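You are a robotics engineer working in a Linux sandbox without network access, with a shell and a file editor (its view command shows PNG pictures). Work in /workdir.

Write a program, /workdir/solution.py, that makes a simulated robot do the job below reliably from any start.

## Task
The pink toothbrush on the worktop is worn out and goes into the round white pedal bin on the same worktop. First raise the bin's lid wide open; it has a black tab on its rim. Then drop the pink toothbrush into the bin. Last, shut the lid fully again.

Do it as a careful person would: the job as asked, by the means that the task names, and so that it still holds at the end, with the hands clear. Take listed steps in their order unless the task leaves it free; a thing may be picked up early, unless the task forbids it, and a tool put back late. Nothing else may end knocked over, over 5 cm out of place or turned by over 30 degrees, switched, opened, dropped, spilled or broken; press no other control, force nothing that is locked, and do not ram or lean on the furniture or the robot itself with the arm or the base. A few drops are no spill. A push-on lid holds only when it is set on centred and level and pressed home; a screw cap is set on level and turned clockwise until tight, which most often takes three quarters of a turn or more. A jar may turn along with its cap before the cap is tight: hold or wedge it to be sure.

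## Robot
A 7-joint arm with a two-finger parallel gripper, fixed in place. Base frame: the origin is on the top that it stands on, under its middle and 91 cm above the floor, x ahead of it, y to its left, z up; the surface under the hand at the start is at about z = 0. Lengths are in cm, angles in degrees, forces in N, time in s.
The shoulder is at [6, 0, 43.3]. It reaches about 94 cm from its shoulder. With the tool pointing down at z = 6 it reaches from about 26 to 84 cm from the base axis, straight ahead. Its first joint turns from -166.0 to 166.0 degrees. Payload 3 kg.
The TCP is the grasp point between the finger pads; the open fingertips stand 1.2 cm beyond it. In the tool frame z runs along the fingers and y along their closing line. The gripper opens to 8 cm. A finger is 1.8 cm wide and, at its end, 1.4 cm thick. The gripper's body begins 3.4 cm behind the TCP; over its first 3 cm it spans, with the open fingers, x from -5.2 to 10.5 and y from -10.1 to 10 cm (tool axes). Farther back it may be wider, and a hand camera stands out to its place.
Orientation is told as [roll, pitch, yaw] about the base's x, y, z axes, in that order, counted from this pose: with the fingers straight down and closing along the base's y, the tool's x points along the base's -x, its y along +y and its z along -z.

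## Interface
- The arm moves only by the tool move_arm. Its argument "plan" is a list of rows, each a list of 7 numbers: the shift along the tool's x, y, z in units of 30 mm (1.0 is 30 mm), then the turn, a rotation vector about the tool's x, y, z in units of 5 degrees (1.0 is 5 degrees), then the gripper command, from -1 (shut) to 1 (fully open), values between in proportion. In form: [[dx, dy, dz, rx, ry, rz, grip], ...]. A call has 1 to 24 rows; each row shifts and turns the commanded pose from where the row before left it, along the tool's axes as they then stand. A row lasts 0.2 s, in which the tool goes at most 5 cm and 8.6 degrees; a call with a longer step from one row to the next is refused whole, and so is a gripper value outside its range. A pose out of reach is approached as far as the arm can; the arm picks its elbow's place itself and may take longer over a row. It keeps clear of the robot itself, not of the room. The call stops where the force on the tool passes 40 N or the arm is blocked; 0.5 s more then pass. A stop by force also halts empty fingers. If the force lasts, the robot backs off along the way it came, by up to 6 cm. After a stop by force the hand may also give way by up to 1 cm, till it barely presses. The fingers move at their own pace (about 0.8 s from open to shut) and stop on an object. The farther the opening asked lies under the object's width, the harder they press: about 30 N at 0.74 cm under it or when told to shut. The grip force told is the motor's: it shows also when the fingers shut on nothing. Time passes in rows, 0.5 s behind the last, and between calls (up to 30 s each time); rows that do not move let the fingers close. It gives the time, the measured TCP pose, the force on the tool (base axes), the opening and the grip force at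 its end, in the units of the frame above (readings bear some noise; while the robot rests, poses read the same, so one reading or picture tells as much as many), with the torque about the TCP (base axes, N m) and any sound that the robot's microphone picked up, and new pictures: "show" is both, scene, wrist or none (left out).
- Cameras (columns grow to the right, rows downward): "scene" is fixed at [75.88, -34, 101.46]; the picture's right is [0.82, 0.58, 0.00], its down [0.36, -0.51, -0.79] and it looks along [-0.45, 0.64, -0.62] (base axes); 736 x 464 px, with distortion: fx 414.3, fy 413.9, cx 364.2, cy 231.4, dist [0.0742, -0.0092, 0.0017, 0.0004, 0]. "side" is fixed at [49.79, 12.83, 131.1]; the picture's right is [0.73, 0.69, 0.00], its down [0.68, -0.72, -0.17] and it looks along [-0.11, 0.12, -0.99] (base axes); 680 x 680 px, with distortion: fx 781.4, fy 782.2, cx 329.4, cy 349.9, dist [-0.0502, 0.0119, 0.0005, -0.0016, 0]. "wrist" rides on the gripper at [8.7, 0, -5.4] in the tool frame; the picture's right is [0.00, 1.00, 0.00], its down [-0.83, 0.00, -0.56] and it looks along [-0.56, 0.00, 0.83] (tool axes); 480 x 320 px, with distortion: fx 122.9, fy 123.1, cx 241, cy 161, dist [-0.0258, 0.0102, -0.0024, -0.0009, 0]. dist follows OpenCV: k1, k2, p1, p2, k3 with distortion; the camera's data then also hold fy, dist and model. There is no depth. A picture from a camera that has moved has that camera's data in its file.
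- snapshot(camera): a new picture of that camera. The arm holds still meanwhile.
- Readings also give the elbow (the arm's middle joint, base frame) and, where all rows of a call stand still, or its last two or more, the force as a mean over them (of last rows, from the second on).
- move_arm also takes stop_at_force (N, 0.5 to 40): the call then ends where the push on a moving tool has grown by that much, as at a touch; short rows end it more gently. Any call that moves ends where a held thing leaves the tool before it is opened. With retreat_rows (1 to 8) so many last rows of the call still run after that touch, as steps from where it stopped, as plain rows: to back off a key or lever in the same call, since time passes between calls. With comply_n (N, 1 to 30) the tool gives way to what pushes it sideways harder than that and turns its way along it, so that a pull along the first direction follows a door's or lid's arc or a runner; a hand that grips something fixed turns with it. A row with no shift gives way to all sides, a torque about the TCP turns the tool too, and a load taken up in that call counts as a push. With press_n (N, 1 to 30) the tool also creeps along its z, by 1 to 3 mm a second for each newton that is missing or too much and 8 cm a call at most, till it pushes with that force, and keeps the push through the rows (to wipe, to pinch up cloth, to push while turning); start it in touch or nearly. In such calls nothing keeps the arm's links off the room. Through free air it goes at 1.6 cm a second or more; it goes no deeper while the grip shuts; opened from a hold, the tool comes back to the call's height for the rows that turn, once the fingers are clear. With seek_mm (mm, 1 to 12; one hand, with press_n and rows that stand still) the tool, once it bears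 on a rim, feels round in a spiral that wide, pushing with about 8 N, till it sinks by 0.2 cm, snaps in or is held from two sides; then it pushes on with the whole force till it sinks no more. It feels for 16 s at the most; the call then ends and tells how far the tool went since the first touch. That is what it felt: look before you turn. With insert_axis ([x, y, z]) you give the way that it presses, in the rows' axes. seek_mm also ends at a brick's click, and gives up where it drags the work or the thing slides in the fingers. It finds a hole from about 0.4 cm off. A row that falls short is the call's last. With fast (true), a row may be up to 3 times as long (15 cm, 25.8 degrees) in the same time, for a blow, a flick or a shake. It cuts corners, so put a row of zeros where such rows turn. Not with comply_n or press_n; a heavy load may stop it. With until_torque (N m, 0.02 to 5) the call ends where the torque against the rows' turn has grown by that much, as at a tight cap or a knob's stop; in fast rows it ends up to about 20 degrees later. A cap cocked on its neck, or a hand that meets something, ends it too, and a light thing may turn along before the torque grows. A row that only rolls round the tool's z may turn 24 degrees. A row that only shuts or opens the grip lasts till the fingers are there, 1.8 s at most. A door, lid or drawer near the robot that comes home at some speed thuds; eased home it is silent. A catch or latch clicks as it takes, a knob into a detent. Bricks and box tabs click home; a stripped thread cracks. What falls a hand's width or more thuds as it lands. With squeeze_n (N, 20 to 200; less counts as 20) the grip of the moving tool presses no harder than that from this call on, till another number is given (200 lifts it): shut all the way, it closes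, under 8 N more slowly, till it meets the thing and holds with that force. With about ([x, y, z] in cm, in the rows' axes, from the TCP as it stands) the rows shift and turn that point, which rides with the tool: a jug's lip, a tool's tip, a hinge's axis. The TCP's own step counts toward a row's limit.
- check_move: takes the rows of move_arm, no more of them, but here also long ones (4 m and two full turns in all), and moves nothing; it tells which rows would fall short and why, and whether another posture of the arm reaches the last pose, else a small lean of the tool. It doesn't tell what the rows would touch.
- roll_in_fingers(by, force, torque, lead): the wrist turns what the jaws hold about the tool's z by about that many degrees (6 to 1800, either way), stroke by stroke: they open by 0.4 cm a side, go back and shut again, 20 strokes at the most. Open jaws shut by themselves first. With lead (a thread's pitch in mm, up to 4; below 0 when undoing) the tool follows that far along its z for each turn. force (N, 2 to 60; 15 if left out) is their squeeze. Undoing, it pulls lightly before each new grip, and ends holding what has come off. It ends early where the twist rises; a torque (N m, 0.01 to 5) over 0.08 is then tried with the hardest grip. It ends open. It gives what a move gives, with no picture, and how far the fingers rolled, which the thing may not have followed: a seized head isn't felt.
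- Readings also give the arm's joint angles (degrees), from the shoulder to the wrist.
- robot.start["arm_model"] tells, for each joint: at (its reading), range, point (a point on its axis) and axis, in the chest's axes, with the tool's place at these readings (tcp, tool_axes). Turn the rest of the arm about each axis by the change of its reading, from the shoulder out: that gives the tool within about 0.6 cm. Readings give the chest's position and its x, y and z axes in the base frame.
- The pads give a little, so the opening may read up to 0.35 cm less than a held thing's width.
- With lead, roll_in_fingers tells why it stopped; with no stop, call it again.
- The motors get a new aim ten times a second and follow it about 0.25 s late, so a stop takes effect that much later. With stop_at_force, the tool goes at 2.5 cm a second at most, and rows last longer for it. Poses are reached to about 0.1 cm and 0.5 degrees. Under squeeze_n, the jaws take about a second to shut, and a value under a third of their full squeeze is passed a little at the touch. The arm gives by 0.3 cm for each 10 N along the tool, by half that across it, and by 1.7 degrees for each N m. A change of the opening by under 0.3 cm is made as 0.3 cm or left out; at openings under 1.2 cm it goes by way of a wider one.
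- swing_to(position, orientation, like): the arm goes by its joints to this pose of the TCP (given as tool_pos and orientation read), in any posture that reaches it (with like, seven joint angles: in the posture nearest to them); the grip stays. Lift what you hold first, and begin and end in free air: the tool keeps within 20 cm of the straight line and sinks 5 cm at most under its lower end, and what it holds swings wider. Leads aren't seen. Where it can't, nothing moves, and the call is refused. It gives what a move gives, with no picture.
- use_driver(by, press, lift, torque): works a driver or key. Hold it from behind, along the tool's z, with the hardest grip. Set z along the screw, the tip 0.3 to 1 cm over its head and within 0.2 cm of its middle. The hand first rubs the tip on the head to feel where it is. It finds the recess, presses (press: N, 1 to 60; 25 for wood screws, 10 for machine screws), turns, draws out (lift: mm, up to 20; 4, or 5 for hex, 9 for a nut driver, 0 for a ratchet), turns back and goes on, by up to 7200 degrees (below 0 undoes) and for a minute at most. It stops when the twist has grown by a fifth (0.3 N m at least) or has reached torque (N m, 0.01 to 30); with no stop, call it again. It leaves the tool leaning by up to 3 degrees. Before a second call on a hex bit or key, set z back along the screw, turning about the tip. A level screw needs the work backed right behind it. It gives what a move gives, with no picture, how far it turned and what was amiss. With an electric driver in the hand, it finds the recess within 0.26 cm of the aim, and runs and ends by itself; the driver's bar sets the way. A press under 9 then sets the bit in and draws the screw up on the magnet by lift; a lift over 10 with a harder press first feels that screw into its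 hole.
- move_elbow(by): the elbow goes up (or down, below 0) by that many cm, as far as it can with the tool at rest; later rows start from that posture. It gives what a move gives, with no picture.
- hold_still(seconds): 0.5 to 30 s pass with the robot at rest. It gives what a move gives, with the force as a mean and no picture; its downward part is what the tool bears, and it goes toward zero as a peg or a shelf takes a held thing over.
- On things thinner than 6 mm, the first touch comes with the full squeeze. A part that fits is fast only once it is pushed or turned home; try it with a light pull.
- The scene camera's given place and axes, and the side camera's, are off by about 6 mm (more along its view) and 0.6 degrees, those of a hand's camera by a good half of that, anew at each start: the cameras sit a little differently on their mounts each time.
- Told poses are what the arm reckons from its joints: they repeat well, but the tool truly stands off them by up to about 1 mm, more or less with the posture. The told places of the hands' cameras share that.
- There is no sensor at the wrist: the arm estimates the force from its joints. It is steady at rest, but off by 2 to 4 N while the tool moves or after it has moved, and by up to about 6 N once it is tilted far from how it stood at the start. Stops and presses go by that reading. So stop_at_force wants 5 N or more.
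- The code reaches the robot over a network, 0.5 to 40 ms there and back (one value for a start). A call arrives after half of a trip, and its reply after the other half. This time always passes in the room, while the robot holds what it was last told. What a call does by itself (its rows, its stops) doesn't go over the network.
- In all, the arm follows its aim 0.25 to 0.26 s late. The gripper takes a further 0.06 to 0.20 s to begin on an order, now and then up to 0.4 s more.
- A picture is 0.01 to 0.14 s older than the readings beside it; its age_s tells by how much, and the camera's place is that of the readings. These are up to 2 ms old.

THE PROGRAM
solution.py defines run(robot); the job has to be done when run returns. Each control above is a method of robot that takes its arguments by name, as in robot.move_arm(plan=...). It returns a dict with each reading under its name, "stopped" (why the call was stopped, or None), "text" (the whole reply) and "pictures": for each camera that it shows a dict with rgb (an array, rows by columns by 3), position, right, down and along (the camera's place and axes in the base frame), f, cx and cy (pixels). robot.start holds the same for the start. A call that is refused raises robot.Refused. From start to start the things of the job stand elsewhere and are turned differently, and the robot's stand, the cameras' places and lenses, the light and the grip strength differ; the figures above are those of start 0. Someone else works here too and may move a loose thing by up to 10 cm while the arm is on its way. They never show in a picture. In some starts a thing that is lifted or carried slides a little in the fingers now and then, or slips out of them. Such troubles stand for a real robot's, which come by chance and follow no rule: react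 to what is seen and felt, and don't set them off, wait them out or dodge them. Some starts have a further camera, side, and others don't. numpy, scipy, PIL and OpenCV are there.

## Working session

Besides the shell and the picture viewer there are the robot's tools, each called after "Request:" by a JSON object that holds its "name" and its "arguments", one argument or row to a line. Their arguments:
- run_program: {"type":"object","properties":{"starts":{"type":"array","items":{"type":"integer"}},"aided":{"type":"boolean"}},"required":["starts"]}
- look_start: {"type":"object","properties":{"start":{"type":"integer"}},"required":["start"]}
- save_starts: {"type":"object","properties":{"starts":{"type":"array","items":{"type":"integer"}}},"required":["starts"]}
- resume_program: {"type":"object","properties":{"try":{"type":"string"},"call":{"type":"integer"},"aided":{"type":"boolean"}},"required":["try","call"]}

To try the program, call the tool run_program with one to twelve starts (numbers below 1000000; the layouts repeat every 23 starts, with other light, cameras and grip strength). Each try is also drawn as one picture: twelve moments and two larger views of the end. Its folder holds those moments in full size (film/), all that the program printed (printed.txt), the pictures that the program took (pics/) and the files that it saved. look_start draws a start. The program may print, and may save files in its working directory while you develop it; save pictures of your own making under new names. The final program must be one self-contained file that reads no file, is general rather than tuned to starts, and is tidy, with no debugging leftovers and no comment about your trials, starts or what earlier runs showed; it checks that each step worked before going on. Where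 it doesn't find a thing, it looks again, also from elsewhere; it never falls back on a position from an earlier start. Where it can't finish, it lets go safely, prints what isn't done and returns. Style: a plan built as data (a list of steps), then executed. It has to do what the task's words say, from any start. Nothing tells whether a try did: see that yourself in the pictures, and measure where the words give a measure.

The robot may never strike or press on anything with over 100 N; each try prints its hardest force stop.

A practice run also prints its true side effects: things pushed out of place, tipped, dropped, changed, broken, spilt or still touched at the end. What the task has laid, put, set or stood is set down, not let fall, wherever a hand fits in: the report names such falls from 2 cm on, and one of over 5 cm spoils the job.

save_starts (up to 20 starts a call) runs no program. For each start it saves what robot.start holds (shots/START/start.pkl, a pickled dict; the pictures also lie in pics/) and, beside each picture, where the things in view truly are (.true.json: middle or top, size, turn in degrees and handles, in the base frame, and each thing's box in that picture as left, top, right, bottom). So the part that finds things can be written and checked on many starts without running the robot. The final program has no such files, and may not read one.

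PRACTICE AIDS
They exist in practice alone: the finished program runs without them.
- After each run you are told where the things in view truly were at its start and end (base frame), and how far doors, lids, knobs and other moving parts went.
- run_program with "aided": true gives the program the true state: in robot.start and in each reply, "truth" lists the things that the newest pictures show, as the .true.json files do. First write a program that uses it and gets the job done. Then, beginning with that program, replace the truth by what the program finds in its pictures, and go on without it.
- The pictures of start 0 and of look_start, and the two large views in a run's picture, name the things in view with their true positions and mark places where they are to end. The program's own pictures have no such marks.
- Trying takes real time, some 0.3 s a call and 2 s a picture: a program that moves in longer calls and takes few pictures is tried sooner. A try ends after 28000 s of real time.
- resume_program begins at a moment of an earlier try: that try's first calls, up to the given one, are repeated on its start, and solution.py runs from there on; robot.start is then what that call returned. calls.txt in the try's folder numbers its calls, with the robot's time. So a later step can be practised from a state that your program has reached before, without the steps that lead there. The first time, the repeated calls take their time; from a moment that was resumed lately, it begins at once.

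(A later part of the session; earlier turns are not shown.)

```bash
cd /workdir && sed -n 460,800p solution.py
```

```text
def tip_on_lid(bin_, angle, rotation, finger, width, out, aside, gap):
    """Where the TCP stands when a fingertip reaches in to `out` from the hinge, `gap` off the tab.

    `finger` is the side of the tool's y axis that it is on, or 0 for both tips together;
    the gap is under the tab when it is below 0, else over it.
    """
    axes = bin_.lid_axes(angle)
    extent = abs(axes @ rotation) @ [0.9, 0.7 if np.any(finger) else 1.4, 0.9]
    over = np.where(gap < 0, LID_UNDERSIDE - extent[:, 2], TAB_TOP + extent[:, 2]) + gap
    tip = bin_.hinge + np.stack([out + extent[:, 0], aside, over], -1) @ axes
    return tip - rotation[..., 1] * np.reshape(finger * (width / 2 + 0.7), (-1, 1)) - 0.3 * rotation[..., 2]


def turning(bin_, first, settings, share):
    """The tool's rotation part way along a route: a steady turn and one that comes and goes."""
    return turned((settings[:, :3] * share + settings[:, 3:6] * 4 * share * (1 - share)) @ bin_.axes) @ first


def backed_off(stop, distance, touching=False):
    return stop._replace(position=stop.position - distance * stop.rotation[..., 2], touching=touching)


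def under_tab(angle):
    """How close to the hinge a lifting fingertip reaches; near the rim it stays outside the bin."""
    return np.interp(angle, (8, 22), (25.3, 24.7))


def widest_opening(world):
    """The angle to raise the lid to: a little less where it meets the wall, so that the bin is hardly nudged."""
    radii = np.linspace(0, BIN_RADIUS, 6)[:, None, None]
    outline = radii * heading(np.arange(0.0, 360.0, 10.0)) + dome(radii) * UP + [BIN_RADIUS, 0, 0]
    overlap = (world.bin.on_lid(outline, 88.0) @ world.top.axes[1]).max() - world.top.wall
    return float(np.interp(overlap, (-0.2, 0.4, 1.2, 2.5, 4.3), (91, 88, 87.5, 85.5, 85)))


def opening_task(bin_, final):
    """Shut fingertips go under the tab, lift it along its arc and draw back.

    Settings: the tool's turn on the way (six angles) and the tips' place across the tab (mm).
    """
    def route(_, first, settings):
        def lifting(angle, gap=-0.01, touching=True):
            share = (angle - bin_.lid) / (final - bin_.lid)
            rotation = turning(bin_, first, settings, share)
            aside = 0.1 * settings[:, 6] * (1 - 0.6 * share)
            position = tip_on_lid(bin_, angle, rotation, 0, 0.0, under_tab(angle), aside, gap)
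            return Stop(position, rotation, 0.0, angle, touching)

        entry = lifting(bin_.lid, -1.1)
        arc = [lifting(bin_.lid + share * (final - bin_.lid)) for share in (0.033, 0.1, *np.linspace(0.25, 1, 7))]
        rising = [-stop.rotation[..., 2] @ bin_.lid_axes(stop.lid)[2] for stop in arc]
        stops = [backed_off(entry, 6.0), backed_off(entry, 2.5, True), entry, *arc, lifting(final, -7.0, False)]
        return stops, [0.012 * settings[:, 6], *(4 * excess(rise, 0.5) for rise in rising)]

    return Task(route, bin_.on_lid([TAB_END + 3, 0, 0], bin_.lid),
                (-70, -90, -70, -25, -25, -25, -26), (70, 70, 70, 25, 25, 25, 26))


def closing_task(bin_):
    """The open fingers straddle the tab: the rear one tips the lid, the front one lets it down.

    Settings: the tool's turn on the way (six angles), then in mm the tips' first and last place across
    the tab, the fingers' opening and the rear tip's distance from the tab.
    """
    start = bin_.lid
    pulls = np.linspace(start, min(start, 58.0), 4)[1:]

    def route(_, first, settings):
        width, behind = np.clip(0.1 * settings[:, 8], 4.0, FULL_OPENING), np.maximum(0.1 * settings[:, 9], 0.1)
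        _, facing, lean = (bin_.lid_axes(start)[2] @ first).T
        rear = np.sign(facing)

        def pose(angle, finger, out, gap):
            share = 1 - angle / start
            rotation = turning(bin_, first, settings, share)
            aside = 0.1 * (settings[:, 6] * (1 - share) + settings[:, 7] * share)
            position = tip_on_lid(bin_, angle, rotation, finger, width, out, aside, gap)
            return Stop(position, rotation, width, angle, True)

        entry = pose(start, rear, TAB_END - 1.45, behind)
        above = entry._replace(position=entry.position + 2.0 * bin_.lid_axes(start)[0], touching=False)
        stops = [backed_off(above, 5.0), above, entry]
        faults = [0.012 * settings[:, 6:8], 0.06 * excess(9, settings[:, 9]),
                  0.3 * excess(8 - 10 * excess(lean), settings[:, 9])]
        for angle in pulls:
            stop = pose(angle, rear, TAB_END - 1.6, behind)
            tip = stop.position - stop.rotation[..., 1] * (rear * (width / 2 + 0.7))[:, None]
            ahead, aside, up = ((tip + 0.3 * stop.rotation[..., 2] - bin_.hinge) @ bin_.axes.T).T
            out = np.hypot(ahead, up)
            resting = np.degrees(np.arctan2(up, ahead) + 1.25 / out)
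            stops += [stop, stop._replace(lid=np.maximum(resting, angle - 4 * excess(80, angle)))]
            depth = np.maximum(BIN_RADIUS - np.hypot(out - BIN_RADIUS, aside),
                               np.minimum(TAB_END - out, TAB_HALF_WIDTH - abs(aside)))
            faults += [excess(1.1, depth), 0.3 * excess(resting, angle - 3)]
        lowering = [pose(angle, -rear, under_tab(angle) + 0.1, -0.01) for angle in (36.0, 22.0, 9.0, 3.0)]
        faults += [4 * excess(-stop.rotation[..., 2] @ bin_.lid_axes(stop.lid)[2], 0.5) for stop in lowering]
        leaving = pose(0.0, -rear, under_tab(0.0) + 0.2, -0.9)
        return [*stops, *lowering, leaving, backed_off(leaving, 2.5, True), backed_off(leaving, 6.0)], faults

    return Task(route, bin_.on_lid([TAB_END + 3, 0, -4], start),
                (-70, -20, -70, -25, -25, -25, -24, -26, 45, 1), (70, 110, 70, 25, 25, 25, 24, 26, 80, 18))


def along_brush(brush, offsets):
    """Points on the lying toothbrush, counted from the middle of its pink grip toward its head."""
    return brush.grip + np.multiply.outer(offsets, heading(brush.yaw))


def level(settings):
    return np.c_[settings, np.zeros(len(settings))]


def just_over_worktop(spot, rotation, gap):
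    """Where the TCP stands over a spot when the lowest corner of the parted fingers is `gap` off the worktop."""
    height = gap + abs(rotation[:, 2]) @ [0.9, PICK_OPENING / 2 + 1.4, 1.2]
    return spot * [1, 1, 0] + height[:, None] * UP


def binning_task(world, brush):
    """The fingers come down astride the toothbrush's grip, lift it clear and carry it to the bin's mouth.

    Settings: the place on the grip, the bends of the way, the place and depth of the release, the tool's turn.
    """
    lengthwise = heading(brush.yaw)
    offsets = np.linspace(-BRUSH_BUTT, BRUSH_HEAD, 7)

    def route(_, first, settings):
        hold, sideways, detour, approach, miss, dip, turn = np.split(settings, [1, 3, 6, 9, 11, 12], axis=1)
        spot = along_brush(brush, 0.1 * hold[:, 0])
        down = Stop(just_over_worktop(spot, first, 0.11), first, PICK_OPENING, world.bin.lid, True)
        squared = np.cross(first[..., 1], UP)
        squared *= (np.sign(squared @ lengthwise) / length(squared))[:, None]
        load = ((spot - down.position)[:, None] + (offsets - 0.1 * hold)[..., None] * squared[:, None]) @ first

        def rotation_at(share):
            return turned(share * turn[:, :1] * UP) @ first @ turned(share * level(turn[:, 1:]))

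        carry = [down._replace(position=down.position + shift, width=1.4)
                 for shift in (2.5 * UP, 3.5 * UP + 0.2 * level(sideways), 9 * UP + 0.2 * level(sideways))]
        ends = load[:, [0, -1]] @ rotation_at(1.0).swapaxes(1, 2)
        mouth = world.bin.centre + 0.1 * level(miss) - ends.mean(1) * [1, 1, 0]
        over = mouth + (BIN_HEIGHT + 5 - ends[..., 2].min(1, keepdims=True)) * UP
        begin = carry[-1].position
        curve = np.stack([begin, begin * [1, 1, 0] + 42 * UP + 0.3 * detour, over + 6 * UP + 0.4 * approach, over], -1)
        for share in np.linspace(0, 1, 14)[1:]:
            weights = [1, 3, 3, 1] * share ** np.arange(4) * (1 - share) ** np.arange(4)[::-1]
            carry.append(Stop(curve @ weights, rotation_at(share), 1.4, world.bin.lid))
        carry.append(carry[-1]._replace(position=over - 0.1 * dip * UP, width=PICK_OPENING))
        carried = np.stack([stop.position[:, None] + load @ stop.rotation.swapaxes(1, 2) for stop in carry], 1)
        margins, room = np.r_[0.8, 1.5, np.full(len(carry) - 3, 4.0), 2.0][:, None], world.gap(carried, hollow=True)
        skew, roll, pitch = first[..., 1] @ lengthwise, first[:, 2, 1], first[:, 2, 0]
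        faults = [2 * skew, 20 * excess(abs(skew), 0.25), 6 * roll, 60 * excess(abs(roll), 0.04),
                  1.3 * pitch, 15 * excess(abs(pitch), 0.4), 5 * excess(first[:, 2, 2]),
                  0.015 * hold, 0.006 * sideways, 0.005 * detour, 0.004 * approach, 0.008 * miss, 0.004 * (dip - 50),
                  0.002 * turn, 0.25 * excess(margins, room) + excess(margins - 1.5, room),
                  0.03 * excess(15, world.top.inside(carried[:, 3:-3, 3]))]
        return [backed_off(down, 9.0), backed_off(down, 5.0), backed_off(down, 2.5, True), down, *carry], faults

    astride = [turned(yaw * UP) @ TOOL_DOWN @ turned([0, pitch, 0])
               for yaw in (brush.yaw, brush.yaw + 180) for pitch in (-18, 0, 18)]
    low = (-26, -50, -50, -50, -50, -30, -80, -80, -15, -25, -25, 0, -130, -45, -60)
    high = (11, 50, 50, 50, 50, 70, 80, 80, 70, 25, 25, 70, 130, 45, 60)
    return Task(route, brush.grip + 8 * UP, low, high, np.array(astride))


def raking_task(world, brush):
    """The fingertips come down beyond the toothbrush and rake it sideways to where there is room to grip it.

    Settings: the place along the toothbrush, and how far it is pulled across and along itself.
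    """
    def tightness(pull):
        lying = along_brush(brush, np.linspace(-BRUSH_BUTT, BRUSH_HEAD, 5)) + pull[:, None]
        return flat([0.1 * excess(15, world.gap(brush.grip + pull + 8 * UP)), 0.2 * excess(3, world.gap(lying)),
                     0.15 * excess(5, world.top.inside(lying))])

    sides = heading([brush.yaw - 90, brush.yaw + 90])
    lengthwise, outward = heading(brush.yaw), sides[length(tightness(5 * sides)).argmin()]

    def route(_, rotation, settings):
        place, across, along = np.split(settings, 3, axis=1)
        beyond = 1.25 + abs(outward @ rotation) @ [0.9, PICK_OPENING / 2 + 1.4, 0.9]
        spot = along_brush(brush, 0.1 * place[:, 0]) - beyond[:, None] * outward - 0.3 * rotation[..., 2]
        down = Stop(just_over_worktop(spot, rotation, 0.2), rotation, PICK_OPENING, world.bin.lid, True)
        pull = 0.2 * (across * outward + along * lengthwise)
        stroke = pull + 0.8 * outward
        path = [2.0 * UP, 0.0, 0.33 * stroke, 0.67 * stroke, stroke, stroke + 2.0 * UP]
        stops = [down._replace(position=down.position + shift) for shift in path]
        skew, roll, pitch = rotation[..., 1] @ outward, rotation[:, 2, 1], rotation[:, 2, 0]
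        faults = [tightness(pull), 0.05 * excess(abs(along), 0.6 * across), 0.015 * (place - 20), 0.004 * across,
                  0.008 * along, 1.2 * skew, 3 * roll, 20 * excess(abs(roll), 0.08), 0.4 * pitch,
                  5 * excess(rotation[:, 2, 2], -0.5)]
        return [backed_off(stops[0], 6.0), *stops, backed_off(stops[-1], 6.0)], faults

    alongside = [turned(yaw * UP) @ TOOL_DOWN @ turned([0, pitch, 0])
                 for yaw in (brush.yaw - 90, brush.yaw + 90) for pitch in (-40, 0, 40)]
    return Task(route, brush.grip + 6 * UP, (-30, 20, -30), (70, 60, 30), np.array(alongside))


def looking_task(world, target, eye, width):
    """The hand camera stands near `eye` and has `target` in the part of its picture that is free."""
    def route(position, rotation, _):
        camera = position + rotation @ CAMERA_AT
        sight = ((target - camera)[:, None] @ rotation @ CAMERA_AXES.T)[:, 0]
        faults = [0.06 * (camera - eye), 2.5 * (sight / length(sight)[:, None] - [0.0, -0.3, 0.95])]
        stop = Stop(position, rotation, width, world.bin.lid)
        return [stop], [fault / np.hypot(1, 1.2 * fault) for fault in faults]

    return Task(route, eye + 10 * (target - eye) / length(target - eye))


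# ---------------------------------------------------------------- pictures

# A convex piece: its bounds along x, y and z; with a radius it is round, and narrows upward by its taper.
Piece = namedtuple("Piece", "dark x y z radius taper", defaults=(None, 0.0))
DARK, LIGHT = True, False


def drum(dark, radius, z, taper=0.0):
    return Piece(dark, None, None, z, radius, taper)


def depth_to(piece, origin, rays):
    """How far along each ray it meets a piece, or infinity. Origin and rays have their coordinate first."""
    with np.errstate(divide="ignore", invalid="ignore"):
        spans = [[(bound - start) / ray for bound in bounds]
                 for start, ray, bounds in zip(origin, rays, (piece.x, piece.y, piece.z)) if bounds]
        if piece.radius:
            square = rays[0] ** 2 + rays[1] ** 2
            middle = -(origin[0] * rays[0] + origin[1] * rays[1] + piece.taper / 2 * rays[2]) / square
            outside = origin[0] ** 2 + origin[1] ** 2 + piece.taper * origin[2] - piece.radius ** 2
            half = np.sqrt(middle ** 2 - outside / square)
            spans.append((middle - half, middle + half))
    enter = reduce(np.maximum, [np.minimum(*span) for span in spans])
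    leave = reduce(np.minimum, [np.maximum(*span) for span in spans])
    return np.where((enter < leave) & (enter > 0), enter, np.float32(np.inf))


def cast(groups):
    """Which rays first meet a dark piece and which a light one; a group is pieces, an origin and rays."""
    depths = [np.inf, np.inf]
    for pieces, origin, rays in groups:
        origin, rays = (np.ascontiguousarray(part, np.float32) for part in (origin, rays))
        for piece in pieces:
            depths[piece.dark] = np.minimum(depths[piece.dark], depth_to(piece, origin, rays))
    return depths[1] < depths[0], depths[0] < depths[1]


def dark_edges(grey):
    """Up to 1 on the dark side of a strong edge, down to -1 on its light side, and 0 far from one."""
    grey = cv2.GaussianBlur(grey, (0, 0), 0.6)
    window = cv2.getStructuringElement(cv2.MORPH_ELLIPSE, (11, 11))
    high, low = cv2.dilate(grey, window) + 2, cv2.erode(grey, window) + 2
    strength = np.clip((1 - low / high - 0.25) / 0.25, 0, 1)
    low = np.maximum(low, 0.2 * high)
    return strength * np.clip(4 * (low + 0.42 * (high - low) - grey - 2) / (high - low + 1), -1, 1)


class View:
    """A picture freed of its lens distortion, with the direction in which each pixel looks."""

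    def __init__(self, picture, reading, shift=0.0):
        self.origin = np.array(picture["position"], float) + shift
        self.axes = np.array([picture[name] for name in ("right", "down", "along")], float)
        self.focal = np.array([picture["f"], picture.get("fy", picture["f"])])
        self.middle = np.array([picture["cx"], picture["cy"]])
        self.size = np.array(picture["rgb"].shape[1::-1])
        lens = np.r_[np.c_[np.diag(self.focal), self.middle], [[0, 0, 1]]]
        source = cv2.initUndistortRectifyMap(lens, np.array(picture.get("dist", [0.0] * 5)), None, lens,
                                             self.size.tolist(), cv2.CV_32FC2)[0]
        self.rgb = cv2.remap(picture["rgb"], source, None, cv2.INTER_CUBIC,
                             borderMode=cv2.BORDER_REPLICATE).astype(np.float32)
        self.grey = self.rgb.mean(2)
        self.edges = dark_edges(self.grey)
        pixels = np.dstack(np.meshgrid(*map(np.arange, self.size)))
        rays = ((pixels - self.middle) / self.focal) @ self.axes[:2] + self.axes[2]
        self.rays = (rays / length(rays)[..., None]).astype(np.float32)
        self.free = ((source > 0) & (source < self.size - 1)).all(-1) & ~self.covered_by_robot(reading)

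    def within(self, centre, radius):
        """The pixels that a ball covers."""
        distance = length(centre - self.origin)
        limit = np.sqrt(1 - (radius / distance) ** 2) if distance > radius else -1.0
        return self.rays @ ((centre - self.origin) / distance).astype(np.float32) > limit

    def covered_by_robot(self, reading):
        centres = ball_centres(link_frames(np.array(reading["joint angles"], float)), reading["gripper_width"])
        balls = [self.within(centre, radius + 0.3 + 0.008 * length(centre - self.origin))
                 for centre, radius in zip(centres, BALLS[:, 4]) if length(centre - self.origin) > radius + 3]
        plate = Piece(DARK, *zip(PLATE_MIDDLE - PLATE_HALF - 1, PLATE_MIDDLE + PLATE_HALF + 1))
        return np.any(balls, 0) | np.isfinite(depth_to(plate, self.origin, np.moveaxis(self.rays, -1, 0)))

    def sample(self, image, points):
        """The image's values where points appear; not a number where they are out of the picture."""
        local = (points - self.origin) @ self.axes.T
        pixels = local[..., :2] / np.maximum(local[..., 2:], 1e-6) * self.focal + self.middle
        return ndimage.map_coordinates(image, np.moveaxis(pixels[..., ::-1], -1, 0), np.float32, 1, cval=np.nan)

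    def evidence(self, region, count):
        """Some of a region's rays that pass near an edge, and how much each speaks for a dark piece."""
        chosen = np.flatnonzero(region & (abs(self.edges) > 0.15))
        share = max(len(chosen) / count, 1.0)
        chosen = RANDOM.permutation(chosen)[:count]
        return self.rays.reshape(-1, 3)[chosen], share * self.edges.ravel()[chosen]


def climb(score, guess, spread, rounds=10, count=60):
    """A random search that closes in on the values with the best score; gives them and that score."""
    guess, shape = np.array(guess, float), np.diag(spread)
    for _ in range(rounds):
        tries = np.r_[[guess], guess + RANDOM.normal(size=(count, len(guess))) @ shape]
        scores = score(tries)
        best = tries[np.argsort(-scores)[:count // 6]]
        guess, gathered = best[0], best - best.mean(0)
        sizes, directions = np.linalg.eigh(0.3 * shape.T @ shape + 0.7 * gathered.T @ gathered / len(best))
        shape = (directions * np.sqrt(excess(sizes))).T
    return guess, scores.max()


def hand_camera_error(readings):
    """How far the hand camera sits from its told place, in the tool's axes, as the dark finger pads show."""
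    shots = []
    for reading in readings:
        view, (position, rotation) = View(reading["pictures"]["wrist"], reading), pose_of(reading)
        half = reading["gripper_width"] / 2
        pads = [Piece(DARK, PAD_X, (side * half, side * (half + PAD_THICKNESS)), PAD_Z) for side in (-1, 1)]
        near = [view.within(position + side * (half + 0.4) * rotation[:, 1], 2.4) for side in (-1, 1)]
        rays, weights = view.evidence(np.any(near, 0), 3000)
        shots.append((pads, (view.origin - position) @ rotation, rays @ rotation, weights))

    def score(errors):
        return sum(cast([(pads, (origin + errors).T[..., None], rays.T)])[0] @ weights
                   for pads, origin, rays, weights in shots) - 30 * (errors ** 2).sum(1)

    return climb(score, np.zeros(3), [0.3] * 3, 12, 150)[0]


# ---------------------------------------------------------------- finding the bin

FOOT_RING, TOP_RING = drum(DARK, 12.52, (0.0, 2.55)), drum(DARK, 12.22, (33.7, 34.6))
```

```bash
cd /workdir && sed -n 800,1145p solution.py
```

```text
FOOT_RING, TOP_RING = drum(DARK, 12.52, (0.0, 2.55)), drum(DARK, 12.22, (33.7, 34.6))
BODY_PIECES = (FOOT_RING, TOP_RING,
               drum(LIGHT, 12.2, (2.55, 34.7)),  # wall
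               drum(DARK, 11.8, (34.0, 34.72)),  # mouth
               Piece(DARK, (12.0, 17.4), (-4.6, 4.6), (3.5, 3.8)),  # pedal
               Piece(DARK, (-12.58, -11.0), (-3.45, 3.45), (31.9, 35.72)))  # hinge
LID_PIECES = (drum(LIGHT, 12.43, (-0.15, 0.88)),  # rim
              drum(LIGHT, 14.1, (0.88, 3.9), 51.0),  # dome
              Piece(DARK, (11.0, 14.3), (-3.55, 3.55), (0.22, 0.62)))  # tab


def cast_at_bins(bins, origin, rays):
    """Which rays meet dark and which light parts of each bin, given as rows of x, y, yaw and lid angle."""
    body = turned(bins[:, 2:3] * UP)
    lid = body @ turned(bins[:, 3:] * [0, -1, 0])
    foot = level(bins[:, :2])
    lid_middle = foot + body @ [-BIN_RADIUS, 0, HINGE_HEIGHT] + BIN_RADIUS * lid[..., 0]
    return cast([(pieces, np.einsum("bi,bij->jb", origin - middle, axes)[..., None],
                  axes.astype(np.float32).transpose(2, 0, 1) @ rays.T)
                 for pieces, middle, axes in ((BODY_PIECES, foot, body), (LID_PIECES, lid_middle, lid))])


def bin_outline(view, bin_):
    """The pixels of a view that show the bin's dark parts, and those that show its light ones."""
    masks = cast_at_bins(np.array([astuple(bin_)]), view.origin, view.rays.reshape(-1, 3))
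    return [mask.reshape(view.grey.shape) for mask in masks]


def likeness(views, bin_):
    """The share of the dark edges that such a bin would show which the views do show."""
    found = expected = 0.0
    for view in views:
        edges = dark_edges(np.where(bin_outline(view, bin_)[0], 50, 160).astype(np.float32))
        edges = excess(edges) * view.free
        found, expected = found + (edges * view.edges).sum(), expected + (edges ** 2).sum()
    return found / (expected + 20)


def bin_score(views, bin_):
    """A function that tells how well bins near this one match the views, their cameras shifted or not."""
    balls = [(bin_.centre + 2 * UP, 22), (bin_.centre + 34 * UP, 20)]
    balls += [(bin_.on_lid([TAB_END, 0, 0], angle), 12) for angle in (30, 60, 88)]
    evidence = [view.evidence(view.free & np.any([view.within(*ball) for ball in balls], 0), 2500) for view in views]
    return lambda bins, shifts=0.0: sum(cast_at_bins(bins, view.origin + shifts, rays)[0] @ weights
                                        for view, (rays, weights) in zip(views, evidence))


def fixed_camera_error(view, bin_):
    """The shift that brings a fixed camera's view in line with where the hand camera found the bin."""
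    score, known = bin_score([view], bin_), np.array([astuple(bin_)])
    climbs = [climb(lambda shifts: score(known, shifts) - 5 * (shifts ** 2).sum(1), np.zeros(3), [size] * 3, 14, 150)
              for size in (1.2, 2.0, 3.0)]
    return max(climbs, key=lambda found: found[1])[0]


def fit_bin(views, guess, spread, count=60):
    """The bin that matches the views best, within about `spread` (x, y, yaw, lid angle) of a guess."""
    score, start, spread = bin_score(views, guess), np.array(astuple(guess)), np.array(spread, float)

    def plausible(bins):
        return score(bins) - 3 * (((bins - start) / (spread + 1e-9)) ** 2).sum(1)

    scan = start + np.outer(np.linspace(-5, 5, 41), spread * [0, 0, 0, 1])
    climbs = [climb(plausible, first, spread, 12, count) for first in (start, scan[plausible(scan).argmax()])]
    x, y, yaw, lid = max(climbs, key=lambda found: found[1])[0]
    return Bin(x, y, yaw, float(np.clip(lid, 0, LID_RANGE)))


def best_match(views, bins):
    return bins[bin_score(views, bins[0])(np.array([astuple(bin_) for bin_ in bins])).argmax()]


def with_best_yaw(views, bin_):
    """The bin fitted anew from the likeliest directions in which its tab might point."""
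    bin_ = fit_bin(views, bin_, (0.8, 0.8, 0, 0))
    yaws = np.arange(0.0, 360.0, 4.0)
    scores = bin_score(views, bin_)(np.array([astuple(replace(bin_, yaw=yaw)) for yaw in yaws]))
    peaks = np.flatnonzero(scores == ndimage.maximum_filter1d(scores, 11, mode="wrap"))
    best = yaws[peaks[np.argsort(-scores[peaks])[:2]]]
    guesses = [replace(bin_, yaw=yaw) for yaw in (*best, best[0] + 180)]
    return best_match(views, [fit_bin(views, guess, (0.6, 0.6, 5, 0)) for guess in guesses])


def find_bin(views):
    """The shut bin, found by the thin dark rings round its foot and its top; None if there is none."""
    centres = level(np.mgrid[-85:86, -85:86].reshape(2, -1).T)
    centres = centres[(length(centres) > 25) & (length(centres) < 85)]
    support = np.zeros(len(centres))
    for view in views:
        lines = cv2.morphologyEx(np.log(view.grey + 8), cv2.MORPH_BLACKHAT, np.ones((9, 9)))
        lines = cv2.dilate(np.clip(lines - 0.1, 0, 0.4) * view.free, np.ones((3, 3)))
        facing = np.degrees(np.arctan2(*(view.origin - centres).T[1::-1]))
        arc = heading(facing[:, None] + np.linspace(-70, 70, 15))
        rings = [np.nan_to_num(view.sample(lines, centres[:, None] + ring.radius * arc + np.mean(ring.z) * UP)).mean(1)
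                 for ring in (FOOT_RING, TOP_RING)]
        support += np.sqrt((rings[0] + 0.02) * (rings[1] + 0.02))
    found = []
    for _ in range(3):
        centre = centres[support.argmax()]
        support[length(centres - centre) < 6] = 0
        bin_ = with_best_yaw(views, Bin(*centre[:2], 0.0))
        # Every camera is a little off, so the view that fits best counts as much as all of them together.
        found.append(((likeness(views, bin_) + max(likeness([view], bin_) for view in views)) / 2, bin_))
        if found[-1][0] > 0.5:
            break
    rating, bin_ = max(found, key=lambda candidate: candidate[0])
    return bin_ if rating > 0.3 else None


def moved_bin(views, known):
    """The bin after it or its lid may have moved, sought ever farther afield; None if it is not found."""
    for spread in ((2, 2, 4, 3), (7, 7, 20, 3)):
        bin_ = best_match(views, [fit_bin(views, replace(known, lid=lid), spread, 120) for lid in {known.lid, 0, 88}])
        scan = [replace(bin_, lid=lid) for lid in np.arange(0.0, LID_RANGE)]
        bin_ = fit_bin(views, best_match(views, scan), (0.5, 0.5, 2, 1.5))
        if likeness(views, bin_) > 0.45:
            return bin_
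    return find_bin(views)


# ---------------------------------------------------------------- finding the worktop and what lies on it

def unhidden(view, bin_):
    """The pixels of a view in which neither the robot nor the bin is in the way."""
    return view.free & ~ndimage.binary_dilation(np.any(bin_outline(view, bin_), 0), iterations=3)


def level_grid(middle, half, cell, height):
    """Points on a level square; the first index runs along x and the second along y."""
    steps = np.arange(-half, half + cell / 2, cell)
    return np.dstack([*np.meshgrid(middle[0] + steps, middle[1] + steps, indexing="ij"),
                      np.full((len(steps),) * 2, height)])


def brightness_steps(view, bin_):
    """Where the picture, laid flat at the worktop's height, changes in brightness, and how fast."""
    grid = level_grid(bin_.centre / 2, 75, 0.5, 0.0)
    light = view.sample(np.where(unhidden(view, bin_), np.log(view.grey + 8), np.nan), grid)
    slopes = 2 * np.dstack([ndimage.gaussian_filter(light, 1.2, order, truncate=3) for order in ((1, 0), (0, 1))])
    marked = length(slopes) > 0.012
    return grid[marked], level(slopes[marked])


def find_worktop(views, bin_):
    """How well the worktop shows, and where it is: it is lighter than what lies beyond its front edge
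    and its free end, and a dark crease runs along the wall."""
    points, slopes = (np.concatenate(part) for part in zip(*(brightness_steps(view, bin_) for view in views)))

    def rises(toward, offsets, chosen):
        """About what length of edge grows lighter in this direction at each of the offsets."""
        rise = excess(slopes[chosen] @ toward, 3 * abs(slopes[chosen] @ np.cross(toward, UP)))
        votes = np.histogram(points[chosen] @ toward, 1000, (-125, 125), weights=rise / (rise + 0.04))[0]
        return np.interp(offsets, np.arange(1000) / 4 - 124.875, ndimage.gaussian_filter1d(votes, 2.5))

    def rated(angle):
        back, hand = heading(angle), 1 if bin_.centre @ heading(angle - 90) > 0 else -1
        along = heading(angle - 90 * hand)
        walls, ends = np.arange(24, 60, 0.25), bin_.centre @ along + np.arange(8, 45, 0.25)
        near = points @ along > -10
        crease = np.sqrt(rises(-back, 1 - walls, near) * rises(back, walls + 1, near))
        wall_votes = ((rises(back, walls - WORKTOP_DEPTH, slice(None)) + 1.5 * crease)
                      * (abs(walls - bin_.centre @ back - 30) < 20))
        wall = walls[wall_votes.argmax()]
        end_votes = rises(-along, -ends, abs(points @ back - wall + WORKTOP_DEPTH / 2) < WORKTOP_DEPTH / 2)
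        return (wall_votes.max() + 0.5 * end_votes.max(),
                Worktop(angle, hand, wall - WORKTOP_DEPTH, ends[end_votes.argmax()]))

    rough = max(map(rated, np.arange(0.0, 360.0, 1.5)), key=lambda found: found[0])[1]
    return max(map(rated, rough.angle + np.arange(-1.5, 1.6, 0.25)), key=lambda found: found[0])


def tints(view):
    """How much redder and how much bluer than green each pixel is, the picture's colour cast taken out."""
    logs = np.log(cv2.GaussianBlur(view.rgb, (0, 0), 0.7) + 15)
    chroma = logs[..., ::2] - logs[..., 1:2]
    usual = np.median(chroma[view.grey > np.median(view.grey)], 0)
    return np.moveaxis(chroma - usual * np.minimum(view.grey / 60, 1)[..., None], -1, 0)


def pinkness(view):
    red, blue = tints(view)
    return excess(red, 1.2 * abs(blue - 0.28 * red))


# The toothbrush as one view shows it: how pink it is, how sure the side of its head, and how far the camera.
Sighting = namedtuple("Sighting", "brush pink head distance")


def sight_brush(view, world):
    """The pink grip lying on the worktop, with the side on which the neck and bristles show; or None."""
    clear = unhidden(view, world.bin)
    pink = np.where(clear, pinkness(view), np.nan)
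    grid = level_grid(world.bin.centre / 2, 60, 0.3, BRUSH_THICKNESS * 0.7)
    flat_pink = np.nan_to_num(view.sample(pink, grid)) * world.top.holds(grid)
    standing_out = ndimage.gaussian_filter(flat_pink, 3) - ndimage.gaussian_filter(flat_pink, 12)
    around = length(grid - grid.reshape(-1, 3)[standing_out.argmax()]) < 7
    weights = excess(flat_pink[around], 0.4 * flat_pink[around].max())
    if np.count_nonzero(weights) < 20:
        return None
    middle = np.average(grid[around], 0, weights)
    spreads, directions = np.linalg.eigh(np.cov(grid[around, :2].T, aweights=weights))
    yaw = np.degrees(np.arctan2(*directions[::-1, 1]))

    along, across = np.arange(-16, 16.01, 0.1), np.arange(-2.4, 2.41, 0.15)
    strip = middle + along[:, None, None] * heading(yaw) + across[:, None] * heading(yaw + 90)
    profile = view.sample(pink, strip[:, abs(across) < 0.4]).mean(1)
    strength = np.percentile(np.nan_to_num(profile[abs(along) < GRIP_LENGTH / 2]), 70)
    if strength < 0.08 or spreads[1] < 2.5 * spreads[0]:
        return None
    votes = np.nan_to_num(np.minimum(profile / strength, 1) - 0.5)
    shift = along[ndimage.uniform_filter1d(votes, int(10 * GRIP_LENGTH)).argmax()]

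    light = ndimage.gaussian_filter(np.log(np.nan_to_num(view.sample(view.grey, strip)) + 8), (4, 0.5))
    ridge = (ndimage.grey_closing(light, (1, 17)) - ndimage.grey_opening(light, (1, 17)))[:, abs(across) < 1].max(1)
    shown = ndimage.binary_erosion(view.sample(1.0 * clear, strip).min(1) > 0.9, iterations=6)
    ridge = np.where(shown, np.minimum(ridge, 0.25), 0.05)
    head = ridge[abs(along - shift - 10) < 3].mean() - ridge[abs(along - shift + 10) < 3].mean()
    brush = Brush(middle + shift * heading(yaw), yaw if head > 0 else yaw + 180)
    return Sighting(brush, strength, abs(head), length(middle - view.origin))


def lies_in_bin(view, bin_):
    """Whether a view from above shows a pink streak on the bin's dark floor."""
    floor = level_grid(bin_.centre, 12, 0.4, 3.2)
    floor_pink = np.nan_to_num(view.sample(pinkness(view) * bin_outline(view, bin_)[0] * view.free, floor))
    streak = ndimage.gaussian_filter(floor_pink, 1.2) - ndimage.median_filter(floor_pink, 13)
    return np.sort(streak[length(floor - bin_.centre) < 12])[-15] > 0.08


def colour_patches(view):
    """The pixels that show something green, and those that show something orange."""
    red, blue = tints(view)
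    return (red < -0.13) & (blue < -0.09), (red > 0.06) & (blue < -0.15)


def patch_as_thing(view, patch, votes):
    """A colour patch as a low or a tall thing, by the height at which the other views agree with it best.

    A tall one is taken to carry a pump on top, which its colour doesn't show.
    """
    rays, heights = view.rays[patch], np.arange(1.0, 11.0, 0.5)
    points = view.origin + rays * ((heights[:, None] - view.origin[2]) / np.minimum(rays[:, 2], -0.01))[..., None]
    agreement = sum(np.nan_to_num(other.sample(vote, points)).mean(1) for other, vote in votes if other is not view)
    best = (agreement + 0.01 * heights).argmax()
    middle, sides, yaw = cv2.minAreaRect(points[best, :, :2].astype(np.float32))
    if not 3 < max(sides) < 20 or np.max(agreement) < -0.3:
        return None
    if heights[best] > 4:
        return Thing(np.r_[middle, 0], 0.0, 0.0, 4.6, 19.0)
    return Thing(np.r_[middle, 0], yaw + 90 * np.argmax(sides), np.ptp(sides) / 2, min(sides) / 2 + 0.3, 3.8)


def find_clutter(views, world):
    """The other things on the worktop, each as the first of the views shows it."""
    things, clear = [], [unhidden(view, world.bin) for view in views]
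    for masks in zip(*map(colour_patches, views)):
        votes = [(view, np.where(mask, 1.0, -0.5 * shown)) for view, mask, shown in zip(views, masks, clear)]
        for view, mask in zip(views, masks):
            labels, count = ndimage.label(ndimage.maximum_filter(mask, int(view.focal[0] / 22)))
            patches = [mask & (labels == label) for label in range(1, count + 1)]
            for thing in (patch_as_thing(view, patch, votes) for patch in patches if patch.sum() > 15):
                if (thing and world.top.holds(thing.middle)
                        and all(length(thing.middle - known.middle) > 7 for known in things)):
                    things.append(thing)
    return things


# ---------------------------------------------------------------- driving the robot

def pose_of(reading):
    rotation = Rotation.from_euler("xyz", reading["orientation"], degrees=True).as_matrix() @ TOOL_DOWN
    return np.array(reading["tool_pos"], float), rotation


class Arm:
    """The robot's controls in terms of postures and stops; it keeps the newest reading."""

    def __init__(self, robot):
        self.robot, self.reading = robot, robot.start
        self.grip = min(robot.start["gripper_width"] / 4 - 1, 1.0)

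    @property
    def joints(self):
        return np.array(self.reading["joint angles"], float)

    @property
    def width(self):
        return self.reading["gripper_width"]

    def call(self, control, **arguments):
        try:
            self.reading = getattr(self.robot, control)(**arguments)
        except self.robot.Refused as refusal:
            raise Trouble(f"the robot refused a move ({refusal})") from refusal
        if self.reading["stopped"]:
            raise Trouble(f"a move was stopped ({self.reading['stopped']})")

    def set_opening(self, width):
        self.grip = float(np.clip(width / 4 - 1, -1, 1))
        self.call("move_arm", plan=[[0, 0, 0, 0, 0, 0, self.grip]])

    def rows_through(self, stops, step):
        position, rotation = pose_of(self.reading)
        rows = []
        for stop in stops:
            shift = stop.position - position
            turn = Rotation.from_matrix(rotation.T @ stop.rotation).as_rotvec(degrees=True)
            count = int(np.ceil(max(length(shift) / step, length(turn) / min(3 * step, 8)) - 0.01))
            for _ in range(count):
                rows.append([*(shift @ rotation / 3 / count).tolist(), *(turn / 5 / count).tolist(), self.grip])
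                position, rotation = position + shift / count, rotation @ turned(turn / count)
        return rows

    def glide(self, stops, step=1.5, **guards):
        """Moves the tool straight from stop to stop, `step` cm a row."""
        rows = self.rows_through(stops, step)
        for first in range(0, len(rows), 24):
            self.call("move_arm", plan=rows[first:first + 24], **guards)
        if length(pose_of(self.reading)[0] - stops[-1].position) > 1.0:
            raise Trouble("the hand fell short of its aim")

    def travel(self, way):
        """Follows a planned way through free air; tells whether the arm kept to the planned postures."""
        for first in range(0, len(way.stops), 4):
            self.glide(way.stops[first:first + 4], 3.5)
            if abs(self.joints - way.joints[first:first + 4][-1]).max() > 15:
                return False
        return True

    def back_through(self, stops):
        """Takes the hand from wherever it is among these stops back through them to the first."""
        nearest = np.argmin([length(stop.position - pose_of(self.reading)[0]) for stop in stops])
        self.glide(stops[:max(nearest, 1)][::-1], 1.0)

    @contextmanager
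    def way_out(self, stops):
        """Backs the hand out through these stops in case of trouble."""
        try:
            yield
        except Trouble:
            self.back_through(stops)
            raise


# ---------------------------------------------------------------- the job
```

Request:
{"name": "run_program", "arguments": {
  "starts": [460,461,462,463,464,465,466,467,468,469,470,471]
}}

```text
start 460: the program ran to its end; ended at 194 s after 99 calls; force stops 1, the hardest at 40 N; side effects: none; picture: runs/038_start460/film.png
truly, at the start (base frame, cm): pedal bin lid middle [49.7, 28.1, 36.3], turned to -0.0 degrees (shut 0.0, open 94.0); toothbrush middle [27.3, 9.9, 0.8], turned -78.0 degrees; pedal bin middle [49.8, 28.1, 17.3], turned -85.0 degrees
truly, at the end (base frame, cm): pedal bin lid middle [49.7, 28.1, 36.3], turned to -0.0 degrees (shut 0.0, open 94.0); pedal bin middle [49.8, 28.1, 17.3], turned -85.0 degrees
truly, parts that move: pedal bin lid turns from 0 (shut) to 94 (open) degrees: -0 at the start, -0 to 90 on the way, -0 at the end; soap dispenser pump slides from 0 (shut) to 13 (open) mm: -0 at the start, -0 to -0 on the way, -0 at the end; pedal turns from 0 (shut) to 6 (open) degrees: -0 at the start, -0 to -0 on the way, -0 at the end
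Done: the toothbrush is in the bin and the lid is shut.

start 461: the program ran to its end; ended at 180 s after 97 calls; force stops 0; side effects: none; picture: runs/038_start461/film.png
truly, at the start (base frame, cm): pedal bin lid middle [58.4, -16.3, 36.3], turned to -0.0 degrees (shut 0.0, open 94.0); toothbrush middle [33.2, -2.0, 0.8], turned 76.0 degrees; pedal bin middle [58.4, -16.4, 17.3], turned -161.0 degrees
truly, at the end (base frame, cm): pedal bin lid middle [58.4, -16.3, 36.3], turned to -0.0 degrees (shut 0.0, open 94.0); pedal bin middle [58.4, -16.4, 17.3], turned -161.0 degrees
truly, parts that move: pedal bin lid turns from 0 (shut) to 94 (open) degrees: -0 at the start, -0 to 89.9 on the way, -0 at the end; soap dispenser pump slides from 0 (shut) to 13 (open) mm: -0 at the start, -0 to -0 on the way, -0 at the end; pedal turns from 0 (shut) to 6 (open) degrees: -0 at the start, -0 to -0 on the way, -0 at the end
Done: the toothbrush is in the bin and the lid is shut.

start 462: the program ran to its end; ended at 188 s after 106 calls; force stops 0; side effects: none; picture: runs/038_start462/film.png
truly, at the start (base frame, cm): pedal bin lid middle [33.7, -48.8, 36.3], turned to -0.0 degrees (shut 0.0, open 94.0); toothbrush middle [11.6, -19.1, 0.8], turned 168.0 degrees; pedal bin middle [33.6, -48.9, 17.3], turned 135.0 degrees
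truly, at the end (base frame, cm): pedal bin lid middle [33.7, -48.8, 36.3], turned to -0.0 degrees (shut 0.0, open 94.0); pedal bin middle [33.6, -48.9, 17.3], turned 135.0 degrees
truly, parts that move: pedal bin lid turns from 0 (shut) to 94 (open) degrees: -0 at the start, -0 to 90.8 on the way, -0 at the end; soap dispenser pump slides from 0 (shut) to 13 (open) mm: -0 at the start, -0 to -0 on the way, -0 at the end; pedal turns from 0 (shut) to 6 (open) degrees: -0 at the start, -0 to -0 on the way, -0 at the end; top sink unit drawer slides from 0 (shut) to 475 (open) mm: 0 at the start, 0 to 0 on the way, 0 at the end; second sink unit drawer slides from 0 (shut) to 475 (open) mm: 0 at the start, 0 to 0 on the way, 0 at the end
Done: the toothbrush is in the bin and the lid is shut.

start 463: the program ran to its end; ended at 179 s after 98 calls; force stops 0; side effects: none; picture: runs/038_start463/film.png
truly, at the start (base frame, cm): pedal bin lid middle [53.0, -19.2, 36.3], turned to -0.0 degrees (shut 0.0, open 94.0); toothbrush middle [16.6, -16.1, 0.8], turned 163.0 degrees; pedal bin middle [53.1, -19.2, 17.3], turned -64.0 degrees
truly, at the end (base frame, cm): pedal bin lid middle [52.5, -20.0, 36.3], turned to -0.0 degrees (shut 0.0, open 94.0); pedal bin middle [52.6, -19.9, 17.3], turned -62.0 degrees
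truly, parts that move: pedal bin lid turns from 0 (shut) to 94 (open) degrees: -0 at the start, -0 to 87.8 on the way, -0 at the end; pedal turns from 0 (shut) to 6 (open) degrees: -0 at the start, -0 to -0 on the way, -0 at the end; soap dispenser pump slides from 0 (shut) to 13 (open) mm: -0 at the start, -0 to -0 on the way, -0 at the end
Done: the toothbrush is in the bin and the lid is shut.

start 464: the program ran to its end; ended at 176 s after 93 calls; force stops 0; side effects: none; picture: runs/038_start464/film.png
truly, at the start (base frame, cm): pedal bin lid middle [47.3, -17.5, 36.3], turned to -0.0 degrees (shut 0.0, open 94.0); toothbrush middle [4.7, -26.0, 0.8], turned 73.0 degrees; pedal bin middle [47.4, -17.4, 17.3], turned -46.0 degrees
truly, at the end (base frame, cm): pedal bin lid middle [47.5, -17.6, 36.3], turned to -0.0 degrees (shut 0.0, open 94.0); pedal bin middle [47.5, -17.5, 17.3], turned -45.0 degrees
truly, parts that move: pedal bin lid turns from 0 (shut) to 94 (open) degrees: -0 at the start, -0 to 90.3 on the way, -0 at the end; pedal turns from 0 (shut) to 6 (open) degrees: -0 at the start, -0 to -0 on the way, -0 at the end; soap dispenser pump slides from 0 (shut) to 13 (open) mm: -0 at the start, -0 to -0 on the way, -0 at the end; top sink unit drawer slides from 0 (shut) to 475 (open) mm: 0 at the start, 0 to 0 on the way, 0 at the end
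Done: the toothbrush is in the bin and the lid is shut.

start 465: the program ran to its end; ended at 220 s after 126 calls; force stops 0; side effects: none; picture: runs/038_start465/film.png
truly, at the start (base frame, cm): pedal bin lid middle [39.4, -18.9, 36.3], turned to -0.0 degrees (shut 0.0, open 94.0); toothbrush middle [1.6, -26.4, 0.8], turned 29.0 degrees; pedal bin middle [39.3, -18.8, 17.3], turned 67.0 degrees
truly, at the end (base frame, cm): pedal bin lid middle [39.4, -18.8, 36.3], turned to -0.0 degrees (shut 0.0, open 94.0); pedal bin middle [39.3, -18.8, 17.3], turned 67.0 degrees
truly, parts that move: pedal bin lid turns from 0 (shut) to 94 (open) degrees: -0 at the start, -0 to 90.3 on the way, -0 at the end; pedal turns from 0 (shut) to 6 (open) degrees: -0 at the start, -0 to -0 on the way, -0 at the end; soap dispenser pump slides from 0 (shut) to 13 (open) mm: -0 at the start, -0 to -0 on the way, -0 at the end; top sink unit drawer slides from 0 (shut) to 475 (open) mm: 0 at the start, 0 to 0 on the way, 0 at the end; second sink unit drawer slides from 0 (shut) to 475 (open) mm: 0 at the start, 0 to 0 on the way, 0 at the end
drop the toothbrush into the bin: a move was stopped (stopped in row 7: the held thing left the tool; the commanded pose is now the measured one)
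Done: the toothbrush is in the bin and the lid is shut.

start 466: the program ran to its end; ended at 256 s after 134 calls; force stops 0; side effects: none; picture: runs/038_start466/film.png
truly, at the start (base frame, cm): pedal bin lid middle [42.0, 19.7, 36.3], turned to -0.0 degrees (shut 0.0, open 94.0); toothbrush middle [13.0, -21.6, 0.8], turned -15.0 degrees; pedal bin middle [42.1, 19.7, 17.3], turned -88.0 degrees
truly, at the end (base frame, cm): pedal bin lid middle [42.2, 19.7, 36.3], turned to -0.0 degrees (shut 0.0, open 94.0); pedal bin middle [42.3, 19.7, 17.3], turned -88.0 degrees
truly, parts that move: pedal bin lid turns from 0 (shut) to 94 (open) degrees: -0 at the start, -0 to 90.2 on the way, -0 at the end; soap dispenser pump slides from 0 (shut) to 13 (open) mm: -0 at the start, -0 to -0 on the way, -0 at the end; pedal turns from 0 (shut) to 6 (open) degrees: -0 at the start, -0 to -0 on the way, -0 at the end; top sink unit drawer slides from 0 (shut) to 475 (open) mm: 0 at the start, 0 to 0 on the way, 0 at the end; second sink unit drawer slides from 0 (shut) to 475 (open) mm: 0 at the start, 0 to 0 on the way, 0 at the end
Done: the toothbrush is in the bin and the lid is shut.

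start 467: the program ran to its end; ended at 242 s after 122 calls; force stops 0; side effects: none; picture: runs/038_start467/film.png
truly, at the start (base frame, cm): pedal bin lid middle [17.0, -46.1, 36.3], turned to -0.0 degrees (shut 0.0, open 94.0); toothbrush middle [4.3, -25.9, 0.8], turned -178.0 degrees; pedal bin middle [17.1, -46.1, 17.3], turned -67.0 degrees
truly, at the end (base frame, cm): pedal bin lid middle [17.0, -46.1, 36.3], turned to -0.0 degrees (shut 0.0, open 94.0); pedal bin middle [17.1, -46.0, 17.3], turned -67.0 degrees
truly, parts that move: pedal bin lid turns from 0 (shut) to 94 (open) degrees: -0 at the start, -0 to 90.9 on the way, -0 at the end; pedal turns from 0 (shut) to 6 (open) degrees: -0 at the start, -0 to -0 on the way, -0 at the end; top sink unit drawer slides from 0 (shut) to 475 (open) mm: 0 at the start, 0 to 0 on the way, 0 at the end; second sink unit drawer slides from 0 (shut) to 475 (open) mm: 0 at the start, 0 to 0 on the way, 0 at the end; soap dispenser pump slides from 0 (shut) to 13 (open) mm: -0 at the start, -0 to -0 on the way, -0 at the end
drop the toothbrush into the bin: the planned motion no longer fits
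Done: the toothbrush is in the bin and the lid is shut.

start 468: the program ran to its end; ended at 173 s after 93 calls; force stops 0; side effects: none; picture: runs/038_start468/film.png
truly, at the start (base frame, cm): pedal bin lid middle [36.8, -47.7, 36.3], turned to -0.0 degrees (shut 0.0, open 94.0); toothbrush middle [10.3, -18.4, 0.8], turned 98.0 degrees; pedal bin middle [36.8, -47.6, 17.3], turned -25.0 degrees
truly, at the end (base frame, cm): pedal bin lid middle [34.1, -47.3, 36.3], turned to -0.0 degrees (shut 0.0, open 94.0); pedal bin middle [34.1, -47.2, 17.3], turned -21.0 degrees
truly, parts that move: pedal bin lid turns from 0 (shut) to 94 (open) degrees: -0 at the start, -0 to 85.9 on the way, -0 at the end; pedal turns from 0 (shut) to 6 (open) degrees: -0 at the start, -0 to -0 on the way, -0 at the end; soap dispenser pump slides from 0 (shut) to 13 (open) mm: -0 at the start, -0 to -0 on the way, -0 at the end
Done: the toothbrush is in the bin and the lid is shut.

start 469: the program ran to its end; ended at 173 s after 95 calls; force stops 0; side effects: none; picture: runs/038_start469/film.png
truly, at the start (base frame, cm): pedal bin lid middle [58.5, -16.7, 36.3], turned to -0.0 degrees (shut 0.0, open 94.0); toothbrush middle [20.9, -35.7, 0.8], turned -82.0 degrees; pedal bin middle [58.6, -16.6, 17.3], turned -61.0 degrees
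truly, at the end (base frame, cm): pedal bin lid middle [58.1, -18.3, 36.3], turned to -0.0 degrees (shut 0.0, open 94.0); pedal bin middle [58.2, -18.3, 17.3], turned -56.0 degrees
truly, parts that move: pedal bin lid turns from 0 (shut) to 94 (open) degrees: -0 at the start, -0 to 88.8 on the way, -0 at the end; pedal turns from 0 (shut) to 6 (open) degrees: -0 at the start, -0 to -0 on the way, -0 at the end; top sink unit drawer slides from 0 (shut) to 475 (open) mm: 0 at the start, 0 to 0 on the way, 0 at the end; soap dispenser pump slides from 0 (shut) to 13 (open) mm: -0 at the start, -0 to -0 on the way, -0 at the end; second sink unit drawer slides from 0 (shut) to 475 (open) mm: 0 at the start, 0 to 0 on the way, 0 at the end
Done: the toothbrush is in the bin and the lid is shut.

start 470: the program ran to its end; ended at 198 s after 104 calls; force stops 0; side effects: none; picture: runs/038_start470/film.png
truly, at the start (base frame, cm): pedal bin lid middle [32.3, 37.9, 36.3], turned to -0.0 degrees (shut 0.0, open 94.0); toothbrush middle [24.6, -8.6, 0.8], turned -151.0 degrees; pedal bin middle [32.3, 37.8, 17.3], turned -156.0 degrees
truly, at the end (base frame, cm): pedal bin lid middle [32.3, 37.8, 36.3], turned to -0.0 degrees (shut 0.0, open 94.0); pedal bin middle [32.3, 37.7, 17.3], turned -156.0 degrees
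truly, parts that move: pedal bin lid turns from 0 (shut) to 94 (open) degrees: -0 at the start, -0 to 90.1 on the way, -0 at the end; pedal turns from 0 (shut) to 6 (open) degrees: -0 at the start, -0 to -0 on the way, -0 at the end; top sink unit drawer slides from 0 (shut) to 475 (open) mm: 0 at the start, 0 to 0 on the way, 0 at the end; second sink unit drawer slides from 0 (shut) to 475 (open) mm: 0 at the start, 0 to 0 on the way, 0 at the end; soap dispenser pump slides from 0 (shut) to 13 (open) mm: -0 at the start, -0 to -0 on the way, -0 at the end
survey the worktop: the bin is not to be seen
Done: the toothbrush is in the bin and the lid is shut.

start 471: the program ran to its end; ended at 179 s after 88 calls; force stops 0; side effects: none; picture: runs/038_start471/film.png
truly, at the start (base frame, cm): pedal bin lid middle [47.0, -24.9, 36.3], turned to -0.0 degrees (shut 0.0, open 94.0); toothbrush middle [7.6, -32.8, 0.8], turned 141.0 degrees; pedal bin middle [47.0, -25.0, 17.3], turned -154.0 degrees
truly, at the end (base frame, cm): pedal bin lid middle [47.1, -24.9, 36.3], turned to -0.0 degrees (shut 0.0, open 94.0); pedal bin middle [47.1, -25.0, 17.3], turned -154.0 degrees
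truly, parts that move: pedal bin lid turns from 0 (shut) to 94 (open) degrees: -0 at the start, -0 to 89.8 on the way, -0 at the end; pedal turns from 0 (shut) to 6 (open) degrees: -0 at the start, -0 to -0 on the way, -0 at the end; soap dispenser pump slides from 0 (shut) to 13 (open) mm: -0 at the start, -0 to -0 on the way, -0 at the end; top sink unit drawer slides from 0 (shut) to 475 (open) mm: 0 at the start, 0 to 0 on the way, 0 at the end; second sink unit drawer slides from 0 (shut) to 475 (open) mm: 0 at the start, 0 to 0 on the way, 0 at the end
Done: the toothbrush is in the bin and the lid is shut.
```

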